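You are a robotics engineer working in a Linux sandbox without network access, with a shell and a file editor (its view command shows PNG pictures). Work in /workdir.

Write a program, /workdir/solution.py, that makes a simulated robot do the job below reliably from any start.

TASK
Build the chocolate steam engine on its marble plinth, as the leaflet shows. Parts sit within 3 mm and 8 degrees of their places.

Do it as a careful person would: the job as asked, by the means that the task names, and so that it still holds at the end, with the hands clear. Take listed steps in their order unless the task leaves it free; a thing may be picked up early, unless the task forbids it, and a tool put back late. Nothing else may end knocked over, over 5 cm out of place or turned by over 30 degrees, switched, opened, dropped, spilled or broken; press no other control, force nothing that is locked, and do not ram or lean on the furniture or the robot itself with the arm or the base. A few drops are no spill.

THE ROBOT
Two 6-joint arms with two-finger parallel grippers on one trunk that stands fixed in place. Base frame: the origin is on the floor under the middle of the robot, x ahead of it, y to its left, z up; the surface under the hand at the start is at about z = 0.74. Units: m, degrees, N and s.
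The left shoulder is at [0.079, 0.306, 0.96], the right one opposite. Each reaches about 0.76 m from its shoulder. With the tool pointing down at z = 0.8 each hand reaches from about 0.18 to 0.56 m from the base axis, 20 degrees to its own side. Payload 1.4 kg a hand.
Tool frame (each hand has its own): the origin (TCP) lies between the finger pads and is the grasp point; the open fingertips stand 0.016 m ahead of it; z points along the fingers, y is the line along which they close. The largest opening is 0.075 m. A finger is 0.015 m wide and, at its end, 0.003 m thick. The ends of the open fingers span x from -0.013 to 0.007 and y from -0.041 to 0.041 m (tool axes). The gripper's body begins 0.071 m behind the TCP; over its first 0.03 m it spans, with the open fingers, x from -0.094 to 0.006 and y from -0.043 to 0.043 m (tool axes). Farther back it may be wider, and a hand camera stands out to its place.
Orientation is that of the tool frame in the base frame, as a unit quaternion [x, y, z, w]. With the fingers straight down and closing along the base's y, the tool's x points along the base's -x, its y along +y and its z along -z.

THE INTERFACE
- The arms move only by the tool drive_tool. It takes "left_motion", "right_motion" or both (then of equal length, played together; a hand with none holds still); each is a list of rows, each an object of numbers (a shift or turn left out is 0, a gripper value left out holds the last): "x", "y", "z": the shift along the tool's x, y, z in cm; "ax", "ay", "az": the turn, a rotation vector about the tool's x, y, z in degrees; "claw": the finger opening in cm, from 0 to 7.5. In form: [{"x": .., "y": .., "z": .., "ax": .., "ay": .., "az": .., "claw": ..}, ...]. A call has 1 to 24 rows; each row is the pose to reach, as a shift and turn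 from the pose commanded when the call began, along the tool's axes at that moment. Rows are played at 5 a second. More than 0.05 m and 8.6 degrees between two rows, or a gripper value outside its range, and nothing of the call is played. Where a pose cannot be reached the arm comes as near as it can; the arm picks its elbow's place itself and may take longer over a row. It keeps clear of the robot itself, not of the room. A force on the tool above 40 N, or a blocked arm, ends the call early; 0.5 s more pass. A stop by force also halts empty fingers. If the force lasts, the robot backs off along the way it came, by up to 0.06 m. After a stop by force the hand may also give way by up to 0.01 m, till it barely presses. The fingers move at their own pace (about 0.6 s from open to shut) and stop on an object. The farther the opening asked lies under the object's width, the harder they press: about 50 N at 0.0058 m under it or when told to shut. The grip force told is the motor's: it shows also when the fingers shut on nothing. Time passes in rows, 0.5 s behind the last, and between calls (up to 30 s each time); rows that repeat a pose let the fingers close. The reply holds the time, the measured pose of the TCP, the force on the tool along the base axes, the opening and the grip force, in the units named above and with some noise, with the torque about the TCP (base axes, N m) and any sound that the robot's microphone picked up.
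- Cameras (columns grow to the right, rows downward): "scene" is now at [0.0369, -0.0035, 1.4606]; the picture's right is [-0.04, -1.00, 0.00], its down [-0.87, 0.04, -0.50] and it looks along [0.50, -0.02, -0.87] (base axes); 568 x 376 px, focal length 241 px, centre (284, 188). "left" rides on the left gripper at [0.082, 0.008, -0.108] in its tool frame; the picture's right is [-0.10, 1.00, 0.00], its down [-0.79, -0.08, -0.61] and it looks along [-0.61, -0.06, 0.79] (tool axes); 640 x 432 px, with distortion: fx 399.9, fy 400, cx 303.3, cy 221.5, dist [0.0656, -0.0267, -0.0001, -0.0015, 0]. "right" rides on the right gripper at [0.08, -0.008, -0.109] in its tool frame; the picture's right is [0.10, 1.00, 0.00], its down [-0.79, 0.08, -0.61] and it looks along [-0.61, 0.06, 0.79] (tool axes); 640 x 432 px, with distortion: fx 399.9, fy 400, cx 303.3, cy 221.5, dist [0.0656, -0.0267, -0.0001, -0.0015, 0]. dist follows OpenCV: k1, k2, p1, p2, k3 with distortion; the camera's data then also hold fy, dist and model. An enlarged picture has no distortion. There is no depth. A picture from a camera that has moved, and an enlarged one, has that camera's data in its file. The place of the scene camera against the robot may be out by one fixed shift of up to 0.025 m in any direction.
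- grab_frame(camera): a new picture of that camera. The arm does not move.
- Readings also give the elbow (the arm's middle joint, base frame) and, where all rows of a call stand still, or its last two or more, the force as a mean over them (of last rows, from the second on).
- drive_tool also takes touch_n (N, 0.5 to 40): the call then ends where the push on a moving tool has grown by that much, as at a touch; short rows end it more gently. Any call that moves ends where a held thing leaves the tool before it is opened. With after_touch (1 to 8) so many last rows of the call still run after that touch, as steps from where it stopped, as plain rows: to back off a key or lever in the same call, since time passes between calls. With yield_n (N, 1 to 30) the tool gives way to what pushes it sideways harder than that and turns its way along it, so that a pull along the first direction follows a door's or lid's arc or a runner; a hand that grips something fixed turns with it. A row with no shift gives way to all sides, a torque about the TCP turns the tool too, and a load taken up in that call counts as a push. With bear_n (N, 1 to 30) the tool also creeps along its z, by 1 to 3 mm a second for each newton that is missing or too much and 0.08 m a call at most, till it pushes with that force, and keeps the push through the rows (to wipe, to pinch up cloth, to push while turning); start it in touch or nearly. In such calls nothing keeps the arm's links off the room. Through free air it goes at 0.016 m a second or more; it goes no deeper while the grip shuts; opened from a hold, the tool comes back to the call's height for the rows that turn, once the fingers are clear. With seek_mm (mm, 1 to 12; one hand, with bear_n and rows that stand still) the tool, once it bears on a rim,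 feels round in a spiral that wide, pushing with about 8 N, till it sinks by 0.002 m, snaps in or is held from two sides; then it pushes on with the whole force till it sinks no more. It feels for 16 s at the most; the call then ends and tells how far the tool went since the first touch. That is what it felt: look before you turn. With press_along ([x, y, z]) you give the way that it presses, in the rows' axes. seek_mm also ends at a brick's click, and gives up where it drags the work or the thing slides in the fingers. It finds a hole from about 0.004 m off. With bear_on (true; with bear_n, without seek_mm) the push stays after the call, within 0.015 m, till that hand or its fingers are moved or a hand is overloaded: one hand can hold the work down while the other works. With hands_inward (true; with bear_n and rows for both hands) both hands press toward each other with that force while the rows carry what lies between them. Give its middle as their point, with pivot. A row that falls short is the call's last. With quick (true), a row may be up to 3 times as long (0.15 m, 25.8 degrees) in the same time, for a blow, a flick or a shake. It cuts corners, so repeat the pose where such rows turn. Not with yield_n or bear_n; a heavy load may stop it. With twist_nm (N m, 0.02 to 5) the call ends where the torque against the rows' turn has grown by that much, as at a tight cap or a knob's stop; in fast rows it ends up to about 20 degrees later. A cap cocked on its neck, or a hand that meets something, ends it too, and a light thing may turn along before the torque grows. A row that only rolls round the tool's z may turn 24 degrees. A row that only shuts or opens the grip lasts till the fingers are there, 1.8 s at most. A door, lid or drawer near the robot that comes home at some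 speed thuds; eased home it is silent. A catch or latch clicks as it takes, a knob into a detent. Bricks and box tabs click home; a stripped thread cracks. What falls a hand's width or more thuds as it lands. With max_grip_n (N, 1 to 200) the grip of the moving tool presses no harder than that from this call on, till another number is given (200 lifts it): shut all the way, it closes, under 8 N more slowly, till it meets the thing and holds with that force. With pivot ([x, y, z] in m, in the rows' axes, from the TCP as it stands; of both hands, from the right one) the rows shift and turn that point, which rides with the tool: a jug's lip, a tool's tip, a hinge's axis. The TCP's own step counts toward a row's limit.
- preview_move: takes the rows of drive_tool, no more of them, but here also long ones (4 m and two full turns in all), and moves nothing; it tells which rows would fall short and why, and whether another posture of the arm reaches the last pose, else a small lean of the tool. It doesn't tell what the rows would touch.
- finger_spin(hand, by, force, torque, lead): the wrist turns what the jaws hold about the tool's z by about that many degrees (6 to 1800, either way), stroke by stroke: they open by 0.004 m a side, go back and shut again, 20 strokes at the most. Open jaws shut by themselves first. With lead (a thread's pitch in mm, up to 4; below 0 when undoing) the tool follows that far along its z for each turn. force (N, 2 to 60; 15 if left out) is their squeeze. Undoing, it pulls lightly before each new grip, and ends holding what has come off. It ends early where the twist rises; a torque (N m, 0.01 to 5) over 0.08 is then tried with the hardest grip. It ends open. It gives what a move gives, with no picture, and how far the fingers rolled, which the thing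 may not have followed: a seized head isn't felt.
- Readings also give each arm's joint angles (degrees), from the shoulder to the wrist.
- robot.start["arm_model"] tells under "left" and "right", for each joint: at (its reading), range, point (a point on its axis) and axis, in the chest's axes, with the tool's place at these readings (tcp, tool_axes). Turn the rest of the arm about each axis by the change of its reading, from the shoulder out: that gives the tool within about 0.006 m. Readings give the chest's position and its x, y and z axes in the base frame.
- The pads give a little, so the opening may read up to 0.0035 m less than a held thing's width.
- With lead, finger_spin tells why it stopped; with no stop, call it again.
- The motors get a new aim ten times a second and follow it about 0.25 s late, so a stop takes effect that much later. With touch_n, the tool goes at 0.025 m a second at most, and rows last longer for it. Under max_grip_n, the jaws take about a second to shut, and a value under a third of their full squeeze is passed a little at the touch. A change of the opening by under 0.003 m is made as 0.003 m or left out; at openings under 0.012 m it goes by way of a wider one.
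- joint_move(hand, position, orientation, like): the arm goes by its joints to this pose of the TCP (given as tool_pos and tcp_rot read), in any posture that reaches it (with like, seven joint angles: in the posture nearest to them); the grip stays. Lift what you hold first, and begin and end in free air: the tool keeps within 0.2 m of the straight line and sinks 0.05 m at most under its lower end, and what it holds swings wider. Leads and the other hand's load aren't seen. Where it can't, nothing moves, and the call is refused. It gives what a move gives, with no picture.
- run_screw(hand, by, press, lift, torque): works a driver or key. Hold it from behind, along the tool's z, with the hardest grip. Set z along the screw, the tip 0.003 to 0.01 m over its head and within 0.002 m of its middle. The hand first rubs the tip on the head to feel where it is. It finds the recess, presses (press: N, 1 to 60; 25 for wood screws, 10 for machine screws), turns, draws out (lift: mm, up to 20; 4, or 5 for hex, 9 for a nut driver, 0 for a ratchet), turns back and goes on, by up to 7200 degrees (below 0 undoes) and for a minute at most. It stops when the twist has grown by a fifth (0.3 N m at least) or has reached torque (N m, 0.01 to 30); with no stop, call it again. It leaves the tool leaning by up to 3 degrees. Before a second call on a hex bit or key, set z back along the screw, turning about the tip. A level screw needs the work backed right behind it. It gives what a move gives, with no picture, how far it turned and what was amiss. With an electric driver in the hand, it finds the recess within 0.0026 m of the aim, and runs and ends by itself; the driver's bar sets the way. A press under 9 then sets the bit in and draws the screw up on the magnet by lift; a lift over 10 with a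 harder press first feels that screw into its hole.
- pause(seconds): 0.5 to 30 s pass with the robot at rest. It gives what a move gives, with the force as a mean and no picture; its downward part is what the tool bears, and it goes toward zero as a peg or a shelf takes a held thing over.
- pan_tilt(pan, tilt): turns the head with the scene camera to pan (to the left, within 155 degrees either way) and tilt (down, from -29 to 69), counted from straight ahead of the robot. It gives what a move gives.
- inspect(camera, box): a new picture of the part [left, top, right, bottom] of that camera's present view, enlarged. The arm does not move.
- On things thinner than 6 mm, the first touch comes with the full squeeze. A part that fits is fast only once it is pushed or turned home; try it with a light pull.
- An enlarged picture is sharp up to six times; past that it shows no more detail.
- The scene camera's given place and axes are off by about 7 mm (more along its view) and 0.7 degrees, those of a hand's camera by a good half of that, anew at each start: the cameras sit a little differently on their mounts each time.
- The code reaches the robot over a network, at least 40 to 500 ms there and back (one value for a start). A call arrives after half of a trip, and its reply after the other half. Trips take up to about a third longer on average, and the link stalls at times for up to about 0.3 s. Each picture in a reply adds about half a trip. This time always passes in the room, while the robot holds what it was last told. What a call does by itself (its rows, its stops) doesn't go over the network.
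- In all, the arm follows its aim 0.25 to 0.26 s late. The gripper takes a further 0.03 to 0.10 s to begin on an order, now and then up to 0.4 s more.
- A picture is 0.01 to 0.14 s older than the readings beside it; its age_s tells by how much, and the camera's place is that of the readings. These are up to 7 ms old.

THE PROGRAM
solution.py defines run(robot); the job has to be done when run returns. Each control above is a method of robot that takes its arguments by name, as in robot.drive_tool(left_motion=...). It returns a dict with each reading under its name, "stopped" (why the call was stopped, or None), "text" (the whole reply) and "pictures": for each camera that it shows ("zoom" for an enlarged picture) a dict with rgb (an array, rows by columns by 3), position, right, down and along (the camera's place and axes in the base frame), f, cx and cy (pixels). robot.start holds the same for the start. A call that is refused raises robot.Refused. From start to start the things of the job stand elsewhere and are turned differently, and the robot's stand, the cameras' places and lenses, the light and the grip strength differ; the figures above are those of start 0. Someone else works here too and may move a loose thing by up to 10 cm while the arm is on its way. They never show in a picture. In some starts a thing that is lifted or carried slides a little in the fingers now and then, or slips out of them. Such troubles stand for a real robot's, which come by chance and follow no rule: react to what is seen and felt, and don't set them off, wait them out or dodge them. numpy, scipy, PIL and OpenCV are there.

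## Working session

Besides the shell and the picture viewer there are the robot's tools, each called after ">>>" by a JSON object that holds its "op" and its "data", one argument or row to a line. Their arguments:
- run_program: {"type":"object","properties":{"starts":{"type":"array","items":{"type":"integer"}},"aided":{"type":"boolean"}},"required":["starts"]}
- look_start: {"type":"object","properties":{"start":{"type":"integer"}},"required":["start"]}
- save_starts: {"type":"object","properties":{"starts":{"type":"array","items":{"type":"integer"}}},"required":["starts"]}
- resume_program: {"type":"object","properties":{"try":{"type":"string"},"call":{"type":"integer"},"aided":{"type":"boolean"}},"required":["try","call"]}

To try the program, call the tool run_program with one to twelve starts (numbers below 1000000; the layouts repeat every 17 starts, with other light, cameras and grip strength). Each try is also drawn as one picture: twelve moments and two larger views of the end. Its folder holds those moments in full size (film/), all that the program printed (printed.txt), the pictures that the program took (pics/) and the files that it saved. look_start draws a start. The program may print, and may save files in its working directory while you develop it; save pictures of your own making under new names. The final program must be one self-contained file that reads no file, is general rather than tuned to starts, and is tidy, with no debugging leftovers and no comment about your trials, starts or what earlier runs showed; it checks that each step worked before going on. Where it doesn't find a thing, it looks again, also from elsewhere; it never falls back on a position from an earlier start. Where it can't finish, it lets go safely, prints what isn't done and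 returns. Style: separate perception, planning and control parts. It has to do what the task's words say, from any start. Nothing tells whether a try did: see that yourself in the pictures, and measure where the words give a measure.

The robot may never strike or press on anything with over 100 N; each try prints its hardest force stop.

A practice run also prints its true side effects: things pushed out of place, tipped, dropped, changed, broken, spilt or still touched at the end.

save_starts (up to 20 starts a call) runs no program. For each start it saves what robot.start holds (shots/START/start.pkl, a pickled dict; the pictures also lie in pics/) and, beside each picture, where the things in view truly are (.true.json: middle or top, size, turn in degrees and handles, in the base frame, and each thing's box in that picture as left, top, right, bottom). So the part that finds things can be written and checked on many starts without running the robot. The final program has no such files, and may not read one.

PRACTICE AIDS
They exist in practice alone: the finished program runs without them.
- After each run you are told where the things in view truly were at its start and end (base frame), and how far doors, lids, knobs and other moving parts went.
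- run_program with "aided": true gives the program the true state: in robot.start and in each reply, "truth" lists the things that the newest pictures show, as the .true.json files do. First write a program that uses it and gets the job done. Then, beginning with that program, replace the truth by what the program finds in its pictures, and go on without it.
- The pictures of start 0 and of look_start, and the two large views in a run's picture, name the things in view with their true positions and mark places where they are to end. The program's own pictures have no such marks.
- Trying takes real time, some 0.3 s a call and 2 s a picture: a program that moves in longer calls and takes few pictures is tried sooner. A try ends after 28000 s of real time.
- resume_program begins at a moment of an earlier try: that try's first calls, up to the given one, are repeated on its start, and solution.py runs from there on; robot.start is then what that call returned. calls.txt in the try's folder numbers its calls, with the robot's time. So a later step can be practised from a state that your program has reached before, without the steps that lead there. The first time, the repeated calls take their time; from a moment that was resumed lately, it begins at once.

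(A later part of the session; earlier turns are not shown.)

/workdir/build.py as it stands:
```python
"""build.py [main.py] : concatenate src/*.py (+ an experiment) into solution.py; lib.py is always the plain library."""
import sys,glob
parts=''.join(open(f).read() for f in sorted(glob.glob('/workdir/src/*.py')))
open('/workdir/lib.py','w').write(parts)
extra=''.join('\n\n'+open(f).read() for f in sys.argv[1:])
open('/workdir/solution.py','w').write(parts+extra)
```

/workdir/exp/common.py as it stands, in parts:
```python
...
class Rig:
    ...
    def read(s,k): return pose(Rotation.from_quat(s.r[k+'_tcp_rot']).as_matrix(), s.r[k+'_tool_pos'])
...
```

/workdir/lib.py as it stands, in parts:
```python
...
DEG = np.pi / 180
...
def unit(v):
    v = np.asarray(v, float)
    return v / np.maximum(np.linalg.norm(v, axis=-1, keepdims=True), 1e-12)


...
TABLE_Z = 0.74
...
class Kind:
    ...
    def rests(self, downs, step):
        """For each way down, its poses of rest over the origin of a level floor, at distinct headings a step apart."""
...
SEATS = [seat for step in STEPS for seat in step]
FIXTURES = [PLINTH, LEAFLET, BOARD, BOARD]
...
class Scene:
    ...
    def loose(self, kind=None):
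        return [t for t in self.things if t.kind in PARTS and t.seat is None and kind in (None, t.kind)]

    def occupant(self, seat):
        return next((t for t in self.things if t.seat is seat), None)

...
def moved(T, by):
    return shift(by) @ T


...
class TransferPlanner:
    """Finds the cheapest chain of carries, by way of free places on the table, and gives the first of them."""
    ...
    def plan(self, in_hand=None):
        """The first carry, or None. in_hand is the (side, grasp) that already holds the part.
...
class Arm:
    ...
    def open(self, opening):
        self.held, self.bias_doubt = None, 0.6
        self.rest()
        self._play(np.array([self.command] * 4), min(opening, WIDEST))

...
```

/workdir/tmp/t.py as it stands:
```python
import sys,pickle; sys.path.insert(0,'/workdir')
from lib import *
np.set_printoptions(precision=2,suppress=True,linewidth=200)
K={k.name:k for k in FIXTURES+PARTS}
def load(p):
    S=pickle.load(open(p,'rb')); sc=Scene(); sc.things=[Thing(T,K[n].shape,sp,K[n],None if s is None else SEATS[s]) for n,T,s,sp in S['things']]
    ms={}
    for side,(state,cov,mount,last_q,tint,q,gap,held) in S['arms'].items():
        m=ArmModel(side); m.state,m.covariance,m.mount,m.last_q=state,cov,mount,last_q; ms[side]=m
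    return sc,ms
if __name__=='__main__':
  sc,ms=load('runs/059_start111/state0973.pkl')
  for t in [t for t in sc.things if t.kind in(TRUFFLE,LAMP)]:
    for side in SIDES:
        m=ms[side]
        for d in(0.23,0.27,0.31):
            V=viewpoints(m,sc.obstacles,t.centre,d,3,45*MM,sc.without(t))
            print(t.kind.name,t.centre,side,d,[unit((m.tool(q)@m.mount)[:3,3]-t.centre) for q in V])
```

```bash
cd /workdir; cat src/56_scene.py
```

```text
# ======================================================================================
# Perception: keeping track of the things and of the arms' true poses
# ======================================================================================

NEAR_REACHES = 4 * MM, 2 * MM, 1.2 * MM
PLACE_MM, PLACE_DEG = 2.6, 7
SEATED_SPREAD = spread_of((0.5 * MM, 0.5 * MM, 0.3 * MM), (0.3 * DEG, 0.3 * DEG, 0.7 * DEG))
SEATED_TURN = np.array([0.5, 0.5, 2.5]) * DEG


def levelled(T, z):
    return pose(turn_between(T[:3, 2], Z) @ T[:3, :3], [T[0, 3], T[1, 3], z])


def without_each(items, others):
    """The items, less one for each of the others."""
    items = list(items)
    for other in others:
        if other in items:
            items.remove(other)
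    return items


class Scene:
    """The things known to lie on the table or to sit on the engine, and the bounds of the room that the arms have."""

    def __init__(self):
        self.things, self.bounds = [], [TRUNK]

    @property
    def obstacles(self):
        return self.things + self.bounds

    @property
    def boards(self):
        return [t for t in self.things if t.kind is BOARD]

    def first(self, kind):
        return next((t for t in self.things if t.kind is kind), None)

    def loose(self, kind=None):
        return [t for t in self.things if t.kind in PARTS and t.seat is None and kind in (None, t.kind)]

    def occupant(self, seat):
        return next((t for t in self.things if t.seat is seat), None)

    def engine(self):
        return [self.first(PLINTH)] + [t for t in self.things if t.seat]

    def without(self, thing):
        return [t for t in self.things if t is not thing]

    def missing(self, kinds):
        return without_each(kinds, [thing.kind for thing in self.things])

    def seat_pose(self, seat):
        return self.first(seat.carrier).pose @ shift(np.array(seat.place) * MM)

    def true_place(self, seat):
        """Where a seat would be if no part under it had used any of its play."""
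        carrier = self.first(seat.carrier)
        under = carrier.kind.nearest_twin(self.true_place(carrier.seat), carrier.pose) if carrier.seat else carrier.pose
        return under @ shift(np.array(seat.place) * MM)

    def best_place(self, seat):
        """A seat's pose, shifted half way to its true place as far as it has play to spare."""
        T, spare = self.seat_pose(seat), np.subtract(seat.play, CLOSE_PLAY) * MM
        return T @ shift(np.clip((inv(T) @ self.true_place(seat))[:3, 3] / 2, -spare, spare))

    def drift(self, thing):
        """The level shift by which a seated part is aside from its true place."""
        return (thing.pose - self.true_place(thing.seat))[:3, 3] * (1, 1, 0)

    def aside(self, thing):
        """How far a seated part is aside from its place, on the plinth or on its own carrier, whichever is more."""
        return max(np.linalg.norm(self.drift(thing)), np.linalg.norm((thing.pose - self.seat_pose(thing.seat))[:2, 3]))

    def reseat(self):
        """Keep the seated parts level in their seats, and within the play that these leave them."""
        for thing in filter(None, map(self.occupant, SEATS)):
            T, play = self.seat_pose(thing.seat), np.array(thing.seat.play) * MM
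            R = thing.kind.nearest_twin(T, thing.pose)[:3, :3]
            turn = np.clip(rotvec(thing.pose[:3, :3] @ R.T), -SEATED_TURN, SEATED_TURN)
            thing.pose = pose(rot(turn) @ R, apply(T, np.clip((inv(T) @ thing.pose)[:3, 3], -play, play)))

    def ground(self):
        """Keep the round parts that stand on the table at its height: they are too small for their size to tell it."""
        for thing in self.loose():
            height = thing.pose[2, 3] - floor_height(thing.pose[:3, 3], self.boards)
            if thing.shape.spin_axis is not None and thing.pose[2, 2] > 0.98 and abs(height) < 3.5 * MM:
                thing.pose = shift(-height * Z) @ thing.pose

    def is_covered(self, thing):
        """Whether a part of a later step sits on this seated one."""
        return any(t.seat and (t.seat.carrier is thing.kind or (thing.kind, t.kind) == (WHEELSET, FOOTPLATE))
                   for t in self.things)

    def seated_after(self, thing):
        """The parts that sit in the seats of later steps than this seated one."""
        later = list(itertools.dropwhile(lambda step: thing.seat not in step, STEPS))[1:]
        return [t for t in self.things if any(t.seat in step for step in later)]

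    def in_line_with_engine(self, thing, eye):
        """Whether what seems, from there, to be this thing on the table might as well lie on top of the engine."""
        top, sight = max(t.corners[:, 2].max() for t in self.engine()) + 30 * MM, np.linspace(thing.centre, eye, 100)
        return floor_height(sight[sight[:, 2] < top], [self.first(PLINTH)]).max(initial=0) > TABLE_Z

    def open_seats(self):
        """The empty seats of the first step that isn't done."""
        return next(filter(None, ([seat for seat in step if not self.occupant(seat)] for step in STEPS)), [])

    def seats_near(self, thing, within):
        """The open seats for a loose part that it lies on or beside, the nearest first."""
        gaps = {s: pose_gap(thing.pose, self.seat_pose(s))[0] for s in self.open_seats() if s.kind is thing.kind}
        return sorted((seat for seat in gaps if gaps[seat] < within), key=gaps.get)

    def add(self, thing):
        """Take a thing in. The plinth is what all else is measured from, so it has next to no spread."""
        across = (0.25 if thing.kind is PLINTH else 2) * MM
        thing.spread = resting_spread(thing, across, across / thing.shape.radius, tilt=2 * DEG)
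        self.things.append(thing)

    def search(self, view, kinds, aloft=False, propped=False, doubt=0.0):
        """Add those of the missing things that the view shows."""
        for kind in self.missing(kinds):
            thing = Finder(view, kind, self.things, not aloft, aloft, propped).find(doubt=doubt)
            if thing:
                self.add(thing)

    def search_engine(self, view):
        """Add those missing parts that the view shows on the engine: on the guides of their seats, or anywhere."""
        for seat in self.open_seats():
            if seat.kind in self.missing(PARTS):
                perched = Body(moved(self.seat_pose(seat), (seat.entry - 3) * MM * Z), seat.kind.shape)
                finder = Finder(view, seat.kind, self.things, aloft=True, level=perched.corners[:, 2].min())
                if thing := finder.find(spots=[view.project(perched.centre)]):
                    self.add(thing)
        self.search(view, PARTS, aloft=True)

    def fence(self, view):
        """Put walls along both ends of the table, as anything may stand beyond them."""
        across = view.at_height(8 * np.argwhere(table_outline(view, 8))[:, ::-1] + 4, TABLE_Z)[:, 1] / MM
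        beyond = [mirrored(s, np.max(s * across, initial=550) + 30, 3000) for s in BOTH]
        self.bounds = [TRUNK] + [Body(np.eye(4), Shape([block((0, 1000), y, (0, 1600), GREY)])) for y in beyond]

    def relocate_engine(self, view):
        """Follow the plinth, and what sits on it, if it has been moved; tells how far that was."""
        engine, plinth = self.engine(), self.first(PLINTH)
        kind = Kind("engine", merged_shape(engine), ONCE, [-Z], [], enough_support=0.45)
        finder = Finder(view, kind, self.boards, True)
        found = finder.find(rival=Thing(plinth.pose, kind.shape, kind=kind))
        distance = np.linalg.norm(found.corners - apply(plinth.pose, kind.shape.corners), axis=1).max() if found else 0
        if distance < 2.5 * MM:
            return 0.0
        change = found.pose @ inv(plinth.pose)
        for thing in engine:
            thing.pose = change @ thing.pose
        return distance

    def forget_unseen(self, view):
        """Drop the things on the table that the view doesn't show where they are believed to be."""
        for thing in [t for t in self.things if t not in self.engine() and not is_aloft(t)]:
            twin = thing.at(thing.pose, resting_spread(thing, 2 * MM, 3 * DEG))
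            if locate_body(view, twin, self.without(thing), [twin.pose], 4 * MM)[0] < thing.kind.enough_support:
                self.things.remove(thing)

    def level(self, view):
        """Correct the camera's height and tilt till the fixtures, as it sees them, lie flat on the table."""
        self.things = [t for t in self.things if t.kind is not LEAFLET]
        guesses = [(t, t.pose) for t in self.things]
        for thing in self.things:
            thing.pose = levelled(thing.pose, TABLE_Z)
            thing.spread = resting_spread(thing, 50 * MM, 10 * DEG)
        Fit(view, self.things, self.things, [view.camera] + self.things, guesses)
        fixtures, self.things = self.things, []
        for thing in fixtures:
            self.add(thing)
        self.search(view, FIXTURES)


def locate_camera(view, things, doubtful=None):
    """Fit a hand camera, and within their spreads the things it shows, but for a doubtful one; gives the fit."""
    shown = [t for t in things if view.may_show(t)]
    marks = [t for t in shown if t.kind is not LEAFLET and t is not doubtful]
    if not marks:
        return None
    centre = min((t.centre for t in marks), key=lambda c: np.linalg.norm(view.project(c) - view.middle))
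    distance = max(view.local(centre)[2], 0.1)
    sd = np.sqrt(np.diag(view.camera.spread))
    window = 6 * MM + 3 * np.hypot(sd[:2], distance * sd[4:2:-1]).max()
    reaches = np.geomspace(np.clip(0.3 * window, 4 * MM, 10 * MM), 1.2 * MM, 4 if window > 25 * MM else 3)
    rated = []
    for change in (inv(colour_shift(view, marks, distance, window)), np.eye(4)):
        fit = Fit(view, shown, marks, [view.camera] + marks, [(view.camera, change @ view.camera.pose)], reaches)
        rated.append((fit.overall_support(marks)[0], fit))
        fit.undo(fit.slots)
        if rated[-1][0] > 0.82:
            break
    fit = max(rated, key=lambda entry: entry[0])[1]
    fit.redo()
    return fit


def locate_body(view, body, others, guesses, window=10 * MM):
    """Fit one body, from the best of these poses or, if there is a window, of places that far beside them.

    Gives the share of its edges that the picture confirms, and their number.
    """
    prior, shown = body.pose, [t for t in others if t is not body and view.may_show(t)] + [body]
    results = []
    for guess, slide in itertools.product(guesses, (False, True) if window else (False,)):
        if slide:
            guess = colour_shift(view, [Body(guess, body.shape)], view.local(body.centre)[2], window) @ guess
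        fit = Fit(view, shown, [body], [body], [(body, guess)], NEAR_REACHES[0 if window else 1:])
        share, count = fit.support(body)
        results.append((share - 0.03 * len(results) ** 0.5 - fit.strain() / 200, share, count, body.pose))
        body.pose = prior
        if results[-1][0] > 0.8 or (count < FEW_EDGES and len(results) == 1):
            break
    _, share, count, body.pose = max(results, key=lambda result: result[0])
    return share, count


def triangulate(views, thing, others):
    """Refine a part's pose from several views together, where no floor under it tells how far off it is."""
    for _ in range(3):
        thing.spread = spread_seen_from(shift(-thing.shape.centre), spread_of(3 * MM, 15 * DEG))
        for view in views:
            shown = [t for t in others if view.may_show(t)] + [thing]
            thing.spread = 4 * Fit(view, shown, [thing], [thing], reaches=NEAR_REACHES).spread(thing)
    thing.spread = spread_seen_from(shift(-thing.shape.centre), spread_of(0.7 * MM, 2 * DEG))


def borne_out(view, thing, others):
    """How well another picture bears out a guess at a part's pose, as a factor of about 1 at best."""
    twin = thing.at(thing.pose, level_spread(thing.pose, 2 * MM, 1.5 * MM, 3 * DEG, 5 * DEG))
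    fit = Fit(view, [t for t in others if view.may_show(t)] + [twin], [twin], [twin], reaches=NEAR_REACHES, strict=True)
    return max(credit(fit, twin), 0.3) if fit.support(twin)[1] >= FEW_EDGES else 0.7


def seems_absent(view, thing, others, share):
    """Whether neither the colours nor the edges, of which that share was found, bear a thing out."""
    return share + presence(view, thing, others) < 0.7


def in_line_with_twin(view, thing, others):
    """Whether another part of that kind is just behind or before it in the picture, and may pass for it."""
    sight, twins = unit(thing.centre - view.eye), [t for t in others if t.kind is thing.kind]
    return any(np.linalg.norm(np.cross(twin.centre - thing.centre, sight)) < thing.shape.radius for twin in twins)


def judge_seating(view, scene, thing, seat):
    """How surely a picture shows a part in its seat (up to 1) or not there (below 0), and its pose if it shows that."""
    place, others = thing.kind.nearest_twin(scene.seat_pose(seat), thing.pose), scene.without(thing)
    home = thing.at(place, level_spread(place, 1.2 * MM, 0.3 * MM, 0.7 * DEG, 1.5 * DEG))
    share, count = locate_body(view, home, others, [place], 0)
    if count < FEW_EDGES:
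        return 0.0, None
    if share < 0.85 and not in_line_with_twin(view, home, others):
        astray = thing.at(place, level_spread(place, 3 * MM, 4 * MM, 6 * DEG, 6 * DEG))
        better = locate_body(view, astray, others, [moved(place, height * MM * Z) for height in (0, 4, 9)])[0]
        if better > max(share + 0.15, 0.6):
            home, share = astray, better
    if seems_absent(view, home, others, share):
        return -0.5, None
    if share < 0.55:
        return 0.1, None
    if way_up_is_right(view, home, others) < 0:
        return -0.5, home.pose @ OVERTURNED
    offset, angle = thing.kind.misfit(home.pose, place)
    aside = np.linalg.norm(offset[:2]) / max(PLACE_MM, max(seat.play) + 1)
    if np.hypot(aside, max(offset[2], 0) / PLACE_MM) > MM or angle > max(PLACE_DEG * DEG, 3 * MM / thing.shape.radius):
        return -0.5, home.pose
    return min((share - 0.5) / 0.35, count / (2 * FEW_EDGES), 1), home.pose


@dataclass(eq=False)
class Held(Thing):
    """A part in the hand, given in the tool frame.

    anchor is the pose in which it was last found to have settled; width is what it measures there unsqueezed.
    """
    anchor: np.ndarray = None
    width: float = 0.0
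    measured: bool = False


def locate_held(view, held, mount, others):
    """Fit the part in the hand, which mostly stays as it was taken but may slide down or swing between the pads."""
    tool, to_part = view.camera.pose @ inv(mount), shift(-PAD) @ held.anchor
    swing = 2 * DEG if held.shape.spin_axis is not None else 5 * DEG
    steady = spread_of(0.5 * MM, 1 * DEG)
    loose = spread_of((0.9 * MM, 0.6 * MM, 0.9 * MM), (1.5 * DEG, swing, 1.5 * DEG))
    loose[:3, :3] += np.outer(*[2.5 * MM * tool[2, :3] * (1, 0, 1)] * 2)
    stays, slid = [held.at(tool @ held.anchor, spread_seen_from(to_part, spread)) for spread in (steady, loose)]
    view.riders, riders = view.riders[:-1], view.riders
    share, count = locate_body(view, stays, others, [stays.pose], 0)
    if count >= FEW_EDGES:
        if share > 0.55:
            held.pose = inv(tool) @ stays.pose
        if share < 0.85 or not held.measured or pose_gap(held.pose, held.anchor)[0] > 1.2 * MM:
            swings = shift(PAD) @ pose(rot(np.array([0, -12, 12, -25, 25])[:, None] * DEG * Y)) @ shift(-PAD)
            better, count = locate_body(view, slid, others, tool @ swings @ held.anchor)
            for slip in (10 * MM, 20 * MM, 30 * MM):
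                if max(share, better) < 0.6:
                    far = held.at(tool @ moved(held.anchor, -slip * unit(tool[2, :3] * (1, 0, 1))), 4 * slid.spread)
                    result = locate_body(view, far, others, tool @ swings @ inv(tool) @ far.pose)
                    if result[0] > 0.7 and result[1] >= 2 * FEW_EDGES:
                        (better, count), slid = result, far
            moves = not held.measured or pose_gap(tool @ held.anchor, slid.pose)[0] > 1.5 * MM
            if count >= FEW_EDGES and better > max(0.55, share + (-0.03 if moves else 0.1)):
                held.pose = held.anchor = inv(tool) @ slid.pose
                held.measured = True
    view.riders = riders


def measure_mount(view, gap):
    """The hand camera's pose in the tool frame, from where it sees the open fingers; None if it doesn't."""
    tips, roots = [Body(np.eye(4), shape) for shape in finger_shapes(gap)]
    camera = view.camera
    camera.spread = spread_of((3 * MM, 3 * MM, 5 * MM), 0.3 * DEG)
    guess = inv(colour_shift(view, [tips], 0.13, 12 * MM)) @ camera.pose
    fit = Fit(view, [tips, roots], [tips], [camera], [(camera, guess)], np.geomspace(6 * MM, 1.2 * MM, 4))
    return camera.pose if fit.support(tips)[0] > 0.7 else None


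class ArmModel:
    """Learns from the hand camera how the tool's true pose differs from the one the joint readings give.

    Its state: joint offsets, the joints' sag under load, shift and tilt of the arm's base, and a
    remainder at the tool that fades as the arm moves on.
    """
    OFFSETS, SAG, SHIFT, TILT, REST = np.split(np.arange(21), [6, 10, 13, 15])
    DOUBT = np.r_[[2 * DEG] * 6, np.array([3, 3, 8, 8]) * DEG, 15 * MM, 15 * MM, 3 * MM, [0.3 * DEG] * 2,
                  [1.5 * MM] * 3, [0.3 * DEG] * 3]

    def __init__(self, side):
        self.side, self.mount, self.mount_measured = side, nominal_mount(side), False
        self.state, self.covariance = np.zeros(21), np.diag(self.DOUBT ** 2)
        self.last_q = np.zeros(6)

    def _fading(self, q):
        return np.exp(-np.linalg.norm(q - self.last_q, axis=-1, keepdims=True) / 0.8)

    def _tool(self, q, state):
        points, T = arm_chain(self.side, q)
        across = np.stack([-np.sin(q[..., 0]), np.cos(q[..., 0]), 0 * q[..., 0]], -1)
        axes = np.stack([across] * 3 + [unit(np.cross(points[..., 3, :] - points[..., 2, :], across))], -2)
        levers = np.sum(np.cross(T[..., None, :3, 3] - points, -Z) * axes, -1)
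        bent = q + state[self.OFFSETS]
        bent[..., 1:5] += levers * state[self.SAG]
        base = ARM_BASE[self.side]
        moved = pose(rot([*state[self.TILT], 0]), base + state[self.SHIFT]) @ shift(-base)
        return moved @ forward(self.side, bent) @ step_pose(state[self.REST] * self._fading(q))

    def tool(self, q):
        """The true tool poses at these joint readings."""
        return self._tool(q, self.state)

    def joints(self, T, rounds=2):
        """The joint readings at which the tool truly has these poses, and the room left to their limits."""
        q, room = inverse(self.side, T)
        for _ in range(rounds):
            q, room = inverse(self.side, T @ inv(self.tool(q)) @ forward(self.side, q))
        return q, room

    def camera(self, q):
        """Take note that the arm has moved to q; gives its camera, with the spread of what is known of it."""
        keep = np.ones(21)
        keep[self.REST] = min(self._fading(q)[0], 0.98)
        self.state[self.REST] *= self._fading(q)
        self.covariance = self.covariance * np.outer(keep, keep) + np.diag((1 - keep ** 2) * self.DOUBT ** 2)
        self.last_q = q
        expected = self.tool(q) @ self.mount
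        nudged = np.array([self._tool(q, self.state + nudge) @ self.mount for nudge in 1e-4 * np.eye(21)])
        self.slopes = pose_step(inv(expected) @ nudged).T / 1e-4
        return Body(expected, None, self.slopes @ self.covariance @ self.slopes.T)

    def shake(self, doubt):
        """Allow for the scene having shifted against the arm by about that much."""
        self.covariance[self.SHIFT[:2], self.SHIFT[:2]] += doubt ** 2

    def nearest_joints(self, T, point):
        """Joint readings within the limits that put a point of the tool where T has it, turned as alike as can be."""
        def miss(q):
            tool = self.tool(q)
            return np.r_[(apply(tool, point) - apply(T, point)) / MM, pose_step(inv(T) @ tool)[3:] / (2 * DEG)]

        q = self.joints(T)[0]
        low, high = joint_limits(1.5 * DEG)
        if (q > low).all() and (q < high).all():
            return q
        return least_squares(miss, within_limits(q, 2 * DEG), bounds=(low, high), x_scale=DEG, max_nfev=12).x

    def learn(self, camera, spread):
        """Take in where a picture showed that camera to be."""
        gain = self.covariance @ self.slopes.T @ np.linalg.inv(camera.spread)
        self.covariance -= gain @ (camera.spread - spread) @ gain.T
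        for _ in range(3):
            self.state += gain @ pose_step(inv(self.tool(self.last_q) @ self.mount) @ camera.pose)
```

```bash
cd /workdir; python3 build.py; cat > tmp/u.py <<'EOF'
__name__='x'; exec(open('tmp/t.py').read())
import time
states={'wheelset':46,'footplate':215,'boiler':263,'bunker':301,'cab':344,'lamp':397,'funnel':453,'steam dome':496,'sand dome':593,'truffle':693,'roof':866}
rng=np.random.default_rng(1)
for name,n in states.items():
    k=K[name]
    for down in list(k.downs)+list(k.perches):
        sc,ms=load(f'runs/065_start145/state{n:04d}.pkl')
        t=sc.loose(k)[0]; sc.things=[x for x in sc.things if x is t or x.seat or x.kind in FIXTURES]
        rest=list(k.rests([unit(np.array(down,float))],30*DEG))[0]
        out=[]
        for trial in range(2):
            t.pose=moved(rest[rng.integers(len(rest))],np.array([0.42,-0.05 if trial else 0.0,TABLE_Z]))
            t.pose=moved(t.pose,np.array([0,0,0.]))
            seats=[s for s in SEATS if s.kind is k and not sc.occupant(s)]
            t0=time.time(); p=TransferPlanner(sc,list(ms.values()),t,seats).plan()
            out.append((p and round(p.cost,1), round(time.time()-t0)))
        print(name,np.round(down,2),out,flush=True)
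EOF
timeout 560 python3 -c "exec(open('tmp/u.py').read())"
```

```text
wheelset [-0. -0. -1.] [(0.0, 0), (0.1, 0)]
wheelset [0. 1. 0.] [(7.3, 3), (7.3, 3)]
footplate [-0. -0. -1.] [(1.4, 0), (1.5, 0)]
footplate [0. 0. 1.] [(None, 4), (None, 3)]
footplate [0. 1. 0.] [(21.4, 2), (12.0, 1)]
footplate [-0. -1. -0.] [(20.9, 2), (20.9, 2)]
boiler [-0. -0. -1.] [(0.0, 1), (3.8, 0)]
boiler [1. 0. 0.] [(13.6, 12), (4.8, 0)]
boiler [-1. -0. -0.] [(7.1, 2), (6.4, 2)]
boiler [ 0.    1.   -0.26] [(9.7, 2), (10.5, 2)]
boiler [ 0.   -1.   -0.26] [(11.6, 2), (11.5, 2)]
boiler [0.   0.78 0.63] [(17.8, 18), (17.6, 13)]
boiler [0.   0.93 0.36] [(17.8, 17), (26.1, 4)]
boiler [0.   1.   0.05] [(17.0, 21), (10.3, 4)]
boiler [ 0.   -0.78  0.63] [(17.6, 16), (17.7, 19)]
boiler [ 0.   -0.93  0.36] [(16.5, 17), (16.7, 16)]
boiler [ 0.   -1.    0.05] [(12.9, 8), (12.0, 2)]
bunker [-0. -0. -1.] [(0.4, 0), (0.4, 0)]
bunker [0. 0. 1.] [(13.7, 5), (12.5, 5)]
bunker [1. 0. 0.] [(7.2, 5), (10.5, 2)]
bunker [0. 1. 0.] [(9.4, 1), (2.9, 0)]
cab [-0. -0. -1.] [(0.0, 0), (0.4, 0)]
cab [0. 0. 1.] [(14.1, 8), (13.9, 8)]
cab [1. 0. 0.] [(6.8, 2), (6.8, 2)]
cab [0. 1. 0.] [(9.1, 3), (5.0, 0)]
lamp [-0. -0. -1.] [(1.4, 1), (1.4, 1)]
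lamp [0. 0. 1.] [(19.7, 24), (19.6, 20)]
lamp [1. 0. 0.] [(10.8, 6), (17.1, 1)]
lamp [-0.8  0.   0.6] [(15.0, 7), (15.0, 7)]
funnel [-0. -0. -1.] [(0.0, 0), (0.0, 0)]
funnel [0. 0. 1.] [(15.5, 5), (15.5, 4)]
funnel [ 1.    0.   -0.12] [(6.8, 1), (2.4, 0)]
steam dome [-0. -0. -1.] [(1.0, 0), (1.0, 0)]
steam dome [1. 0. 0.] [(8.9, 0), (5.3, 0)]
steam dome [-0.94  0.    0.34] [(10.3, 3), (6.7, 0)]
steam dome [-0.63  0.    0.78] [(11.0, 3), (10.9, 3)]
steam dome [-0.26  0.    0.97] [(12.1, 3), (13.4, 4)]
sand dome [-0. -0. -1.] [(1.1, 1), (1.1, 0)]
sand dome [0. 0. 1.] [(19.6, 20), (19.5, 21)]
sand dome [1. 0. 0.] [(20.9, 1), (7.4, 0)]
sand dome [-0.71  0.    0.71] [(12.5, 4), (12.6, 5)]
truffle [-0. -0. -1.] [(2.7, 2), (2.7, 2)]
truffle [1. 0. 0.] [(5.5, 1), (15.9, 14)]
truffle [-0.92  0.    0.39] [(12.1, 5), (12.1, 4)]
truffle [-0.63  0.    0.78] [(13.7, 4), (12.7, 5)]
truffle [-0.  0.  1.] [(17.4, 28), (17.4, 26)]
roof [-0. -0. -1.] [(0.8, 0), (0.8, 0)]
roof [0. 0. 1.] [(22.1, 5), (21.9, 5)]
roof [1. 0. 0.] [(10.9, 1), (10.5, 2)]
```

```bash
cd /workdir; sed -n 268,292p runs/067_start162/calls.txt; cat src/10_geometry.py; grep -n "def is_aloft" -A8 src/*.py; grep -n "def floor_height" -A10 src/*.py; grep -n "OVERTURNED =" src/*.py; cat tmp/tidy.py; cat S.sh; cat brief.sh
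```

```text
268 479.1 s pause
269 481.5 s drive_tool
270 482.9 s pause
271 483.4 s inspect
272 484.0 s inspect
273 489.6 s drive_tool
274 491.9 s drive_tool
275 493.0 s joint_move
276 496.9 s drive_tool
277 498.4 s pause
278 498.8 s grab_frame
279 499.5 s inspect
280 500.2 s inspect
281 500.9 s inspect
282 501.6 s inspect
283 502.3 s inspect
284 503.0 s inspect
285 510.0 s drive_tool
286 511.4 s pause
287 511.9 s inspect
288 512.6 s inspect
289 518.5 s drive_tool
290 520.0 s pause
291 520.5 s inspect
292 521.2 s inspect
"""Builds the chocolate steam engine on its marble plinth.

Perception fits solid models of the parts to the edges in the cameras' pictures, and learns the arms' errors from the
hand cameras. Planning picks arm, grasp and free ways, with regrasps on the table where one carry won't do. Control
moves the arms to true poses. The job puts the parts on in the leaflet's order, and checks each of them.
"""
import contextlib
import functools
import itertools
from dataclasses import dataclass, field, replace

import cv2
import numpy as np
from scipy.optimize import least_squares, linprog
from scipy.spatial.transform import Rotation

MM = 1e-3
DEG = np.pi / 180
X, Y, Z = np.eye(3)


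# ======================================================================================
# Geometry
# ======================================================================================

def unit(v):
    v = np.asarray(v, float)
    return v / np.maximum(np.linalg.norm(v, axis=-1, keepdims=True), 1e-12)


def rot(vector):
    """Rotation matrix (or a stack of them) of a rotation vector."""
    return Rotation.from_rotvec(np.reshape(vector, (-1, 3))).as_matrix().reshape(np.shape(vector) + (3,))


def rotvec(R):
    return Rotation.from_matrix(np.reshape(R, (-1, 3, 3))).as_rotvec().reshape(np.shape(R)[:-1])


def pose(R=np.eye(3), p=(0, 0, 0)):
    """4 x 4 pose (or a stack of them) from rotation and position."""
    R, p = np.asarray(R, float), np.asarray(p, float)
    T = np.zeros(np.broadcast_shapes(R.shape[:-2], p.shape[:-1]) + (4, 4))
    T[..., :3, :3], T[..., :3, 3], T[..., 3, 3] = R, p, 1
    return T


def shift(p):
    return pose(p=p)


def inv(T):
    Rt = np.swapaxes(T[..., :3, :3], -1, -2)
    return pose(Rt, -(Rt @ T[..., :3, 3:])[..., 0])


def apply(T, points):
    return np.asarray(points) @ np.swapaxes(T[..., :3, :3], -1, -2) + (T[:3, 3] if T.ndim == 2 else T[..., None, :3, 3])


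def step_pose(d):
    """Pose of a small step: three shifts and a rotation vector."""
    return pose(rot(d[..., 3:]), d[..., :3])


def pose_step(T):
    return np.concatenate([T[..., :3, 3], rotvec(T[..., :3, :3])], -1)


def turn_between(a, b):
    """The smallest rotation that takes direction a to direction b."""
    a, b = unit(a), unit(b)
    axis = np.cross(a, b)
    if np.linalg.norm(axis) < 1e-9 and a @ b < 0:
        axis = np.cross(a, X if abs(a[0]) < 0.9 else Y) * 1e-9
    return rot(unit(axis) * np.arctan2(np.linalg.norm(axis), a @ b))


def pose_gap(A, B):
    """Distance and angle between two poses."""
    d = pose_step(inv(A) @ B)
    return np.linalg.norm(d[..., :3], axis=-1), np.linalg.norm(d[..., 3:], axis=-1)


def blend(A, B, share):
    """Poses on the straight way from A to B."""
    share = np.asarray(share, float)[..., None]
    turn = rotvec(A[:3, :3].T @ B[:3, :3])
    return pose(A[:3, :3] @ rot(share * turn), A[:3, 3] + share * (B[:3, 3] - A[:3, 3]))
src/54_finding.py:21:def is_aloft(thing):
src/54_finding.py-22-    """Whether a part lies on the engine rather than on the table."""
src/54_finding.py-23-    return thing.corners[:, 2].min() > TABLE_Z + 12 * MM
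src/54_finding.py-24-
src/54_finding.py-25-
src/54_finding.py-26-def level_spread(T, across, up, tilt, turn):
src/54_finding.py-27-    """Covariance, in the axes of pose T, from standard deviations along and about the room's axes."""
src/54_finding.py-28-    return spread_seen_from(pose(T[:3, :3]), spread_of((across, across, up), (tilt, tilt, turn)))
src/54_finding.py-29-
src/54_finding.py:12:def floor_height(points, decks):
src/54_finding.py-13-    """Height of the table, or of the highest of these flat things, under these points."""
src/54_finding.py-14-    floor = np.full(points.shape[:-1], TABLE_Z)
src/54_finding.py-15-    for deck in decks:
src/54_finding.py-16-        over = np.all(np.abs(apply(inv(deck.pose), points)[..., :2]) < deck.shape.high[:2], -1)
src/54_finding.py-17-        floor = np.maximum(floor, DECKS[deck.kind] * (over & (points[..., 2] > DECKS[deck.kind] - 12 * MM)))
src/54_finding.py-18-    return floor
src/54_finding.py-19-
src/54_finding.py-20-
src/54_finding.py-21-def is_aloft(thing):
src/54_finding.py-22-    """Whether a part lies on the engine rather than on the table."""
src/54_finding.py:9:OVERTURNED = pose(rot(np.pi * Y), BUNKER.shape.high * Z)
import ast,re,collections
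s=open('/workdir/solution.py').read(); T=ast.parse(s)
words=collections.Counter(re.findall(r'[A-Za-z_]\w*',s))
names=set()
for n in ast.walk(T):
    if isinstance(n,(ast.FunctionDef,ast.ClassDef)): names.add(n.name)
    elif isinstance(n,ast.Name) and isinstance(n.ctx,ast.Store): names.add(n.id)
    elif isinstance(n,ast.Attribute) and isinstance(n.ctx,ast.Store): names.add(n.attr)
    elif isinstance(n,ast.alias): names.add(n.asname or n.name)
print('once:',[n for n in names if words[n]<2 and not n.startswith('__')])
print('long:',[k+1 for k,l in enumerate(s.split('\n')) if len(l)>120])
print('io:',re.findall(r'(?<![\.\w])open\(|pickle|imwrite|truth|\bprint\(',s))
print(len(s.split('\n')),'lines')
#!/bin/bash
# S.sh OUT RUN n n ... : contact sheet
o=$1; shift; cd /workdir; rm -f tmp/a.png tmp/$o.png
python3 -c "import sys; sys.argv=['x']+'$*'.split(); exec(open('show.py').read())" && [ $o != a ] && mv tmp/a.png tmp/$o.png
#!/bin/bash
# brief.sh RUN [pattern]
for d in /workdir/runs/$1*; do echo "== $(basename $d)"; grep -E "${2:-TROUBLE|SEATED|LOWERED|PRESS|STOP|SOUND|CRASH|END|SURVEY}" $d/log.txt | cut -c1-${3:-150}; done
```

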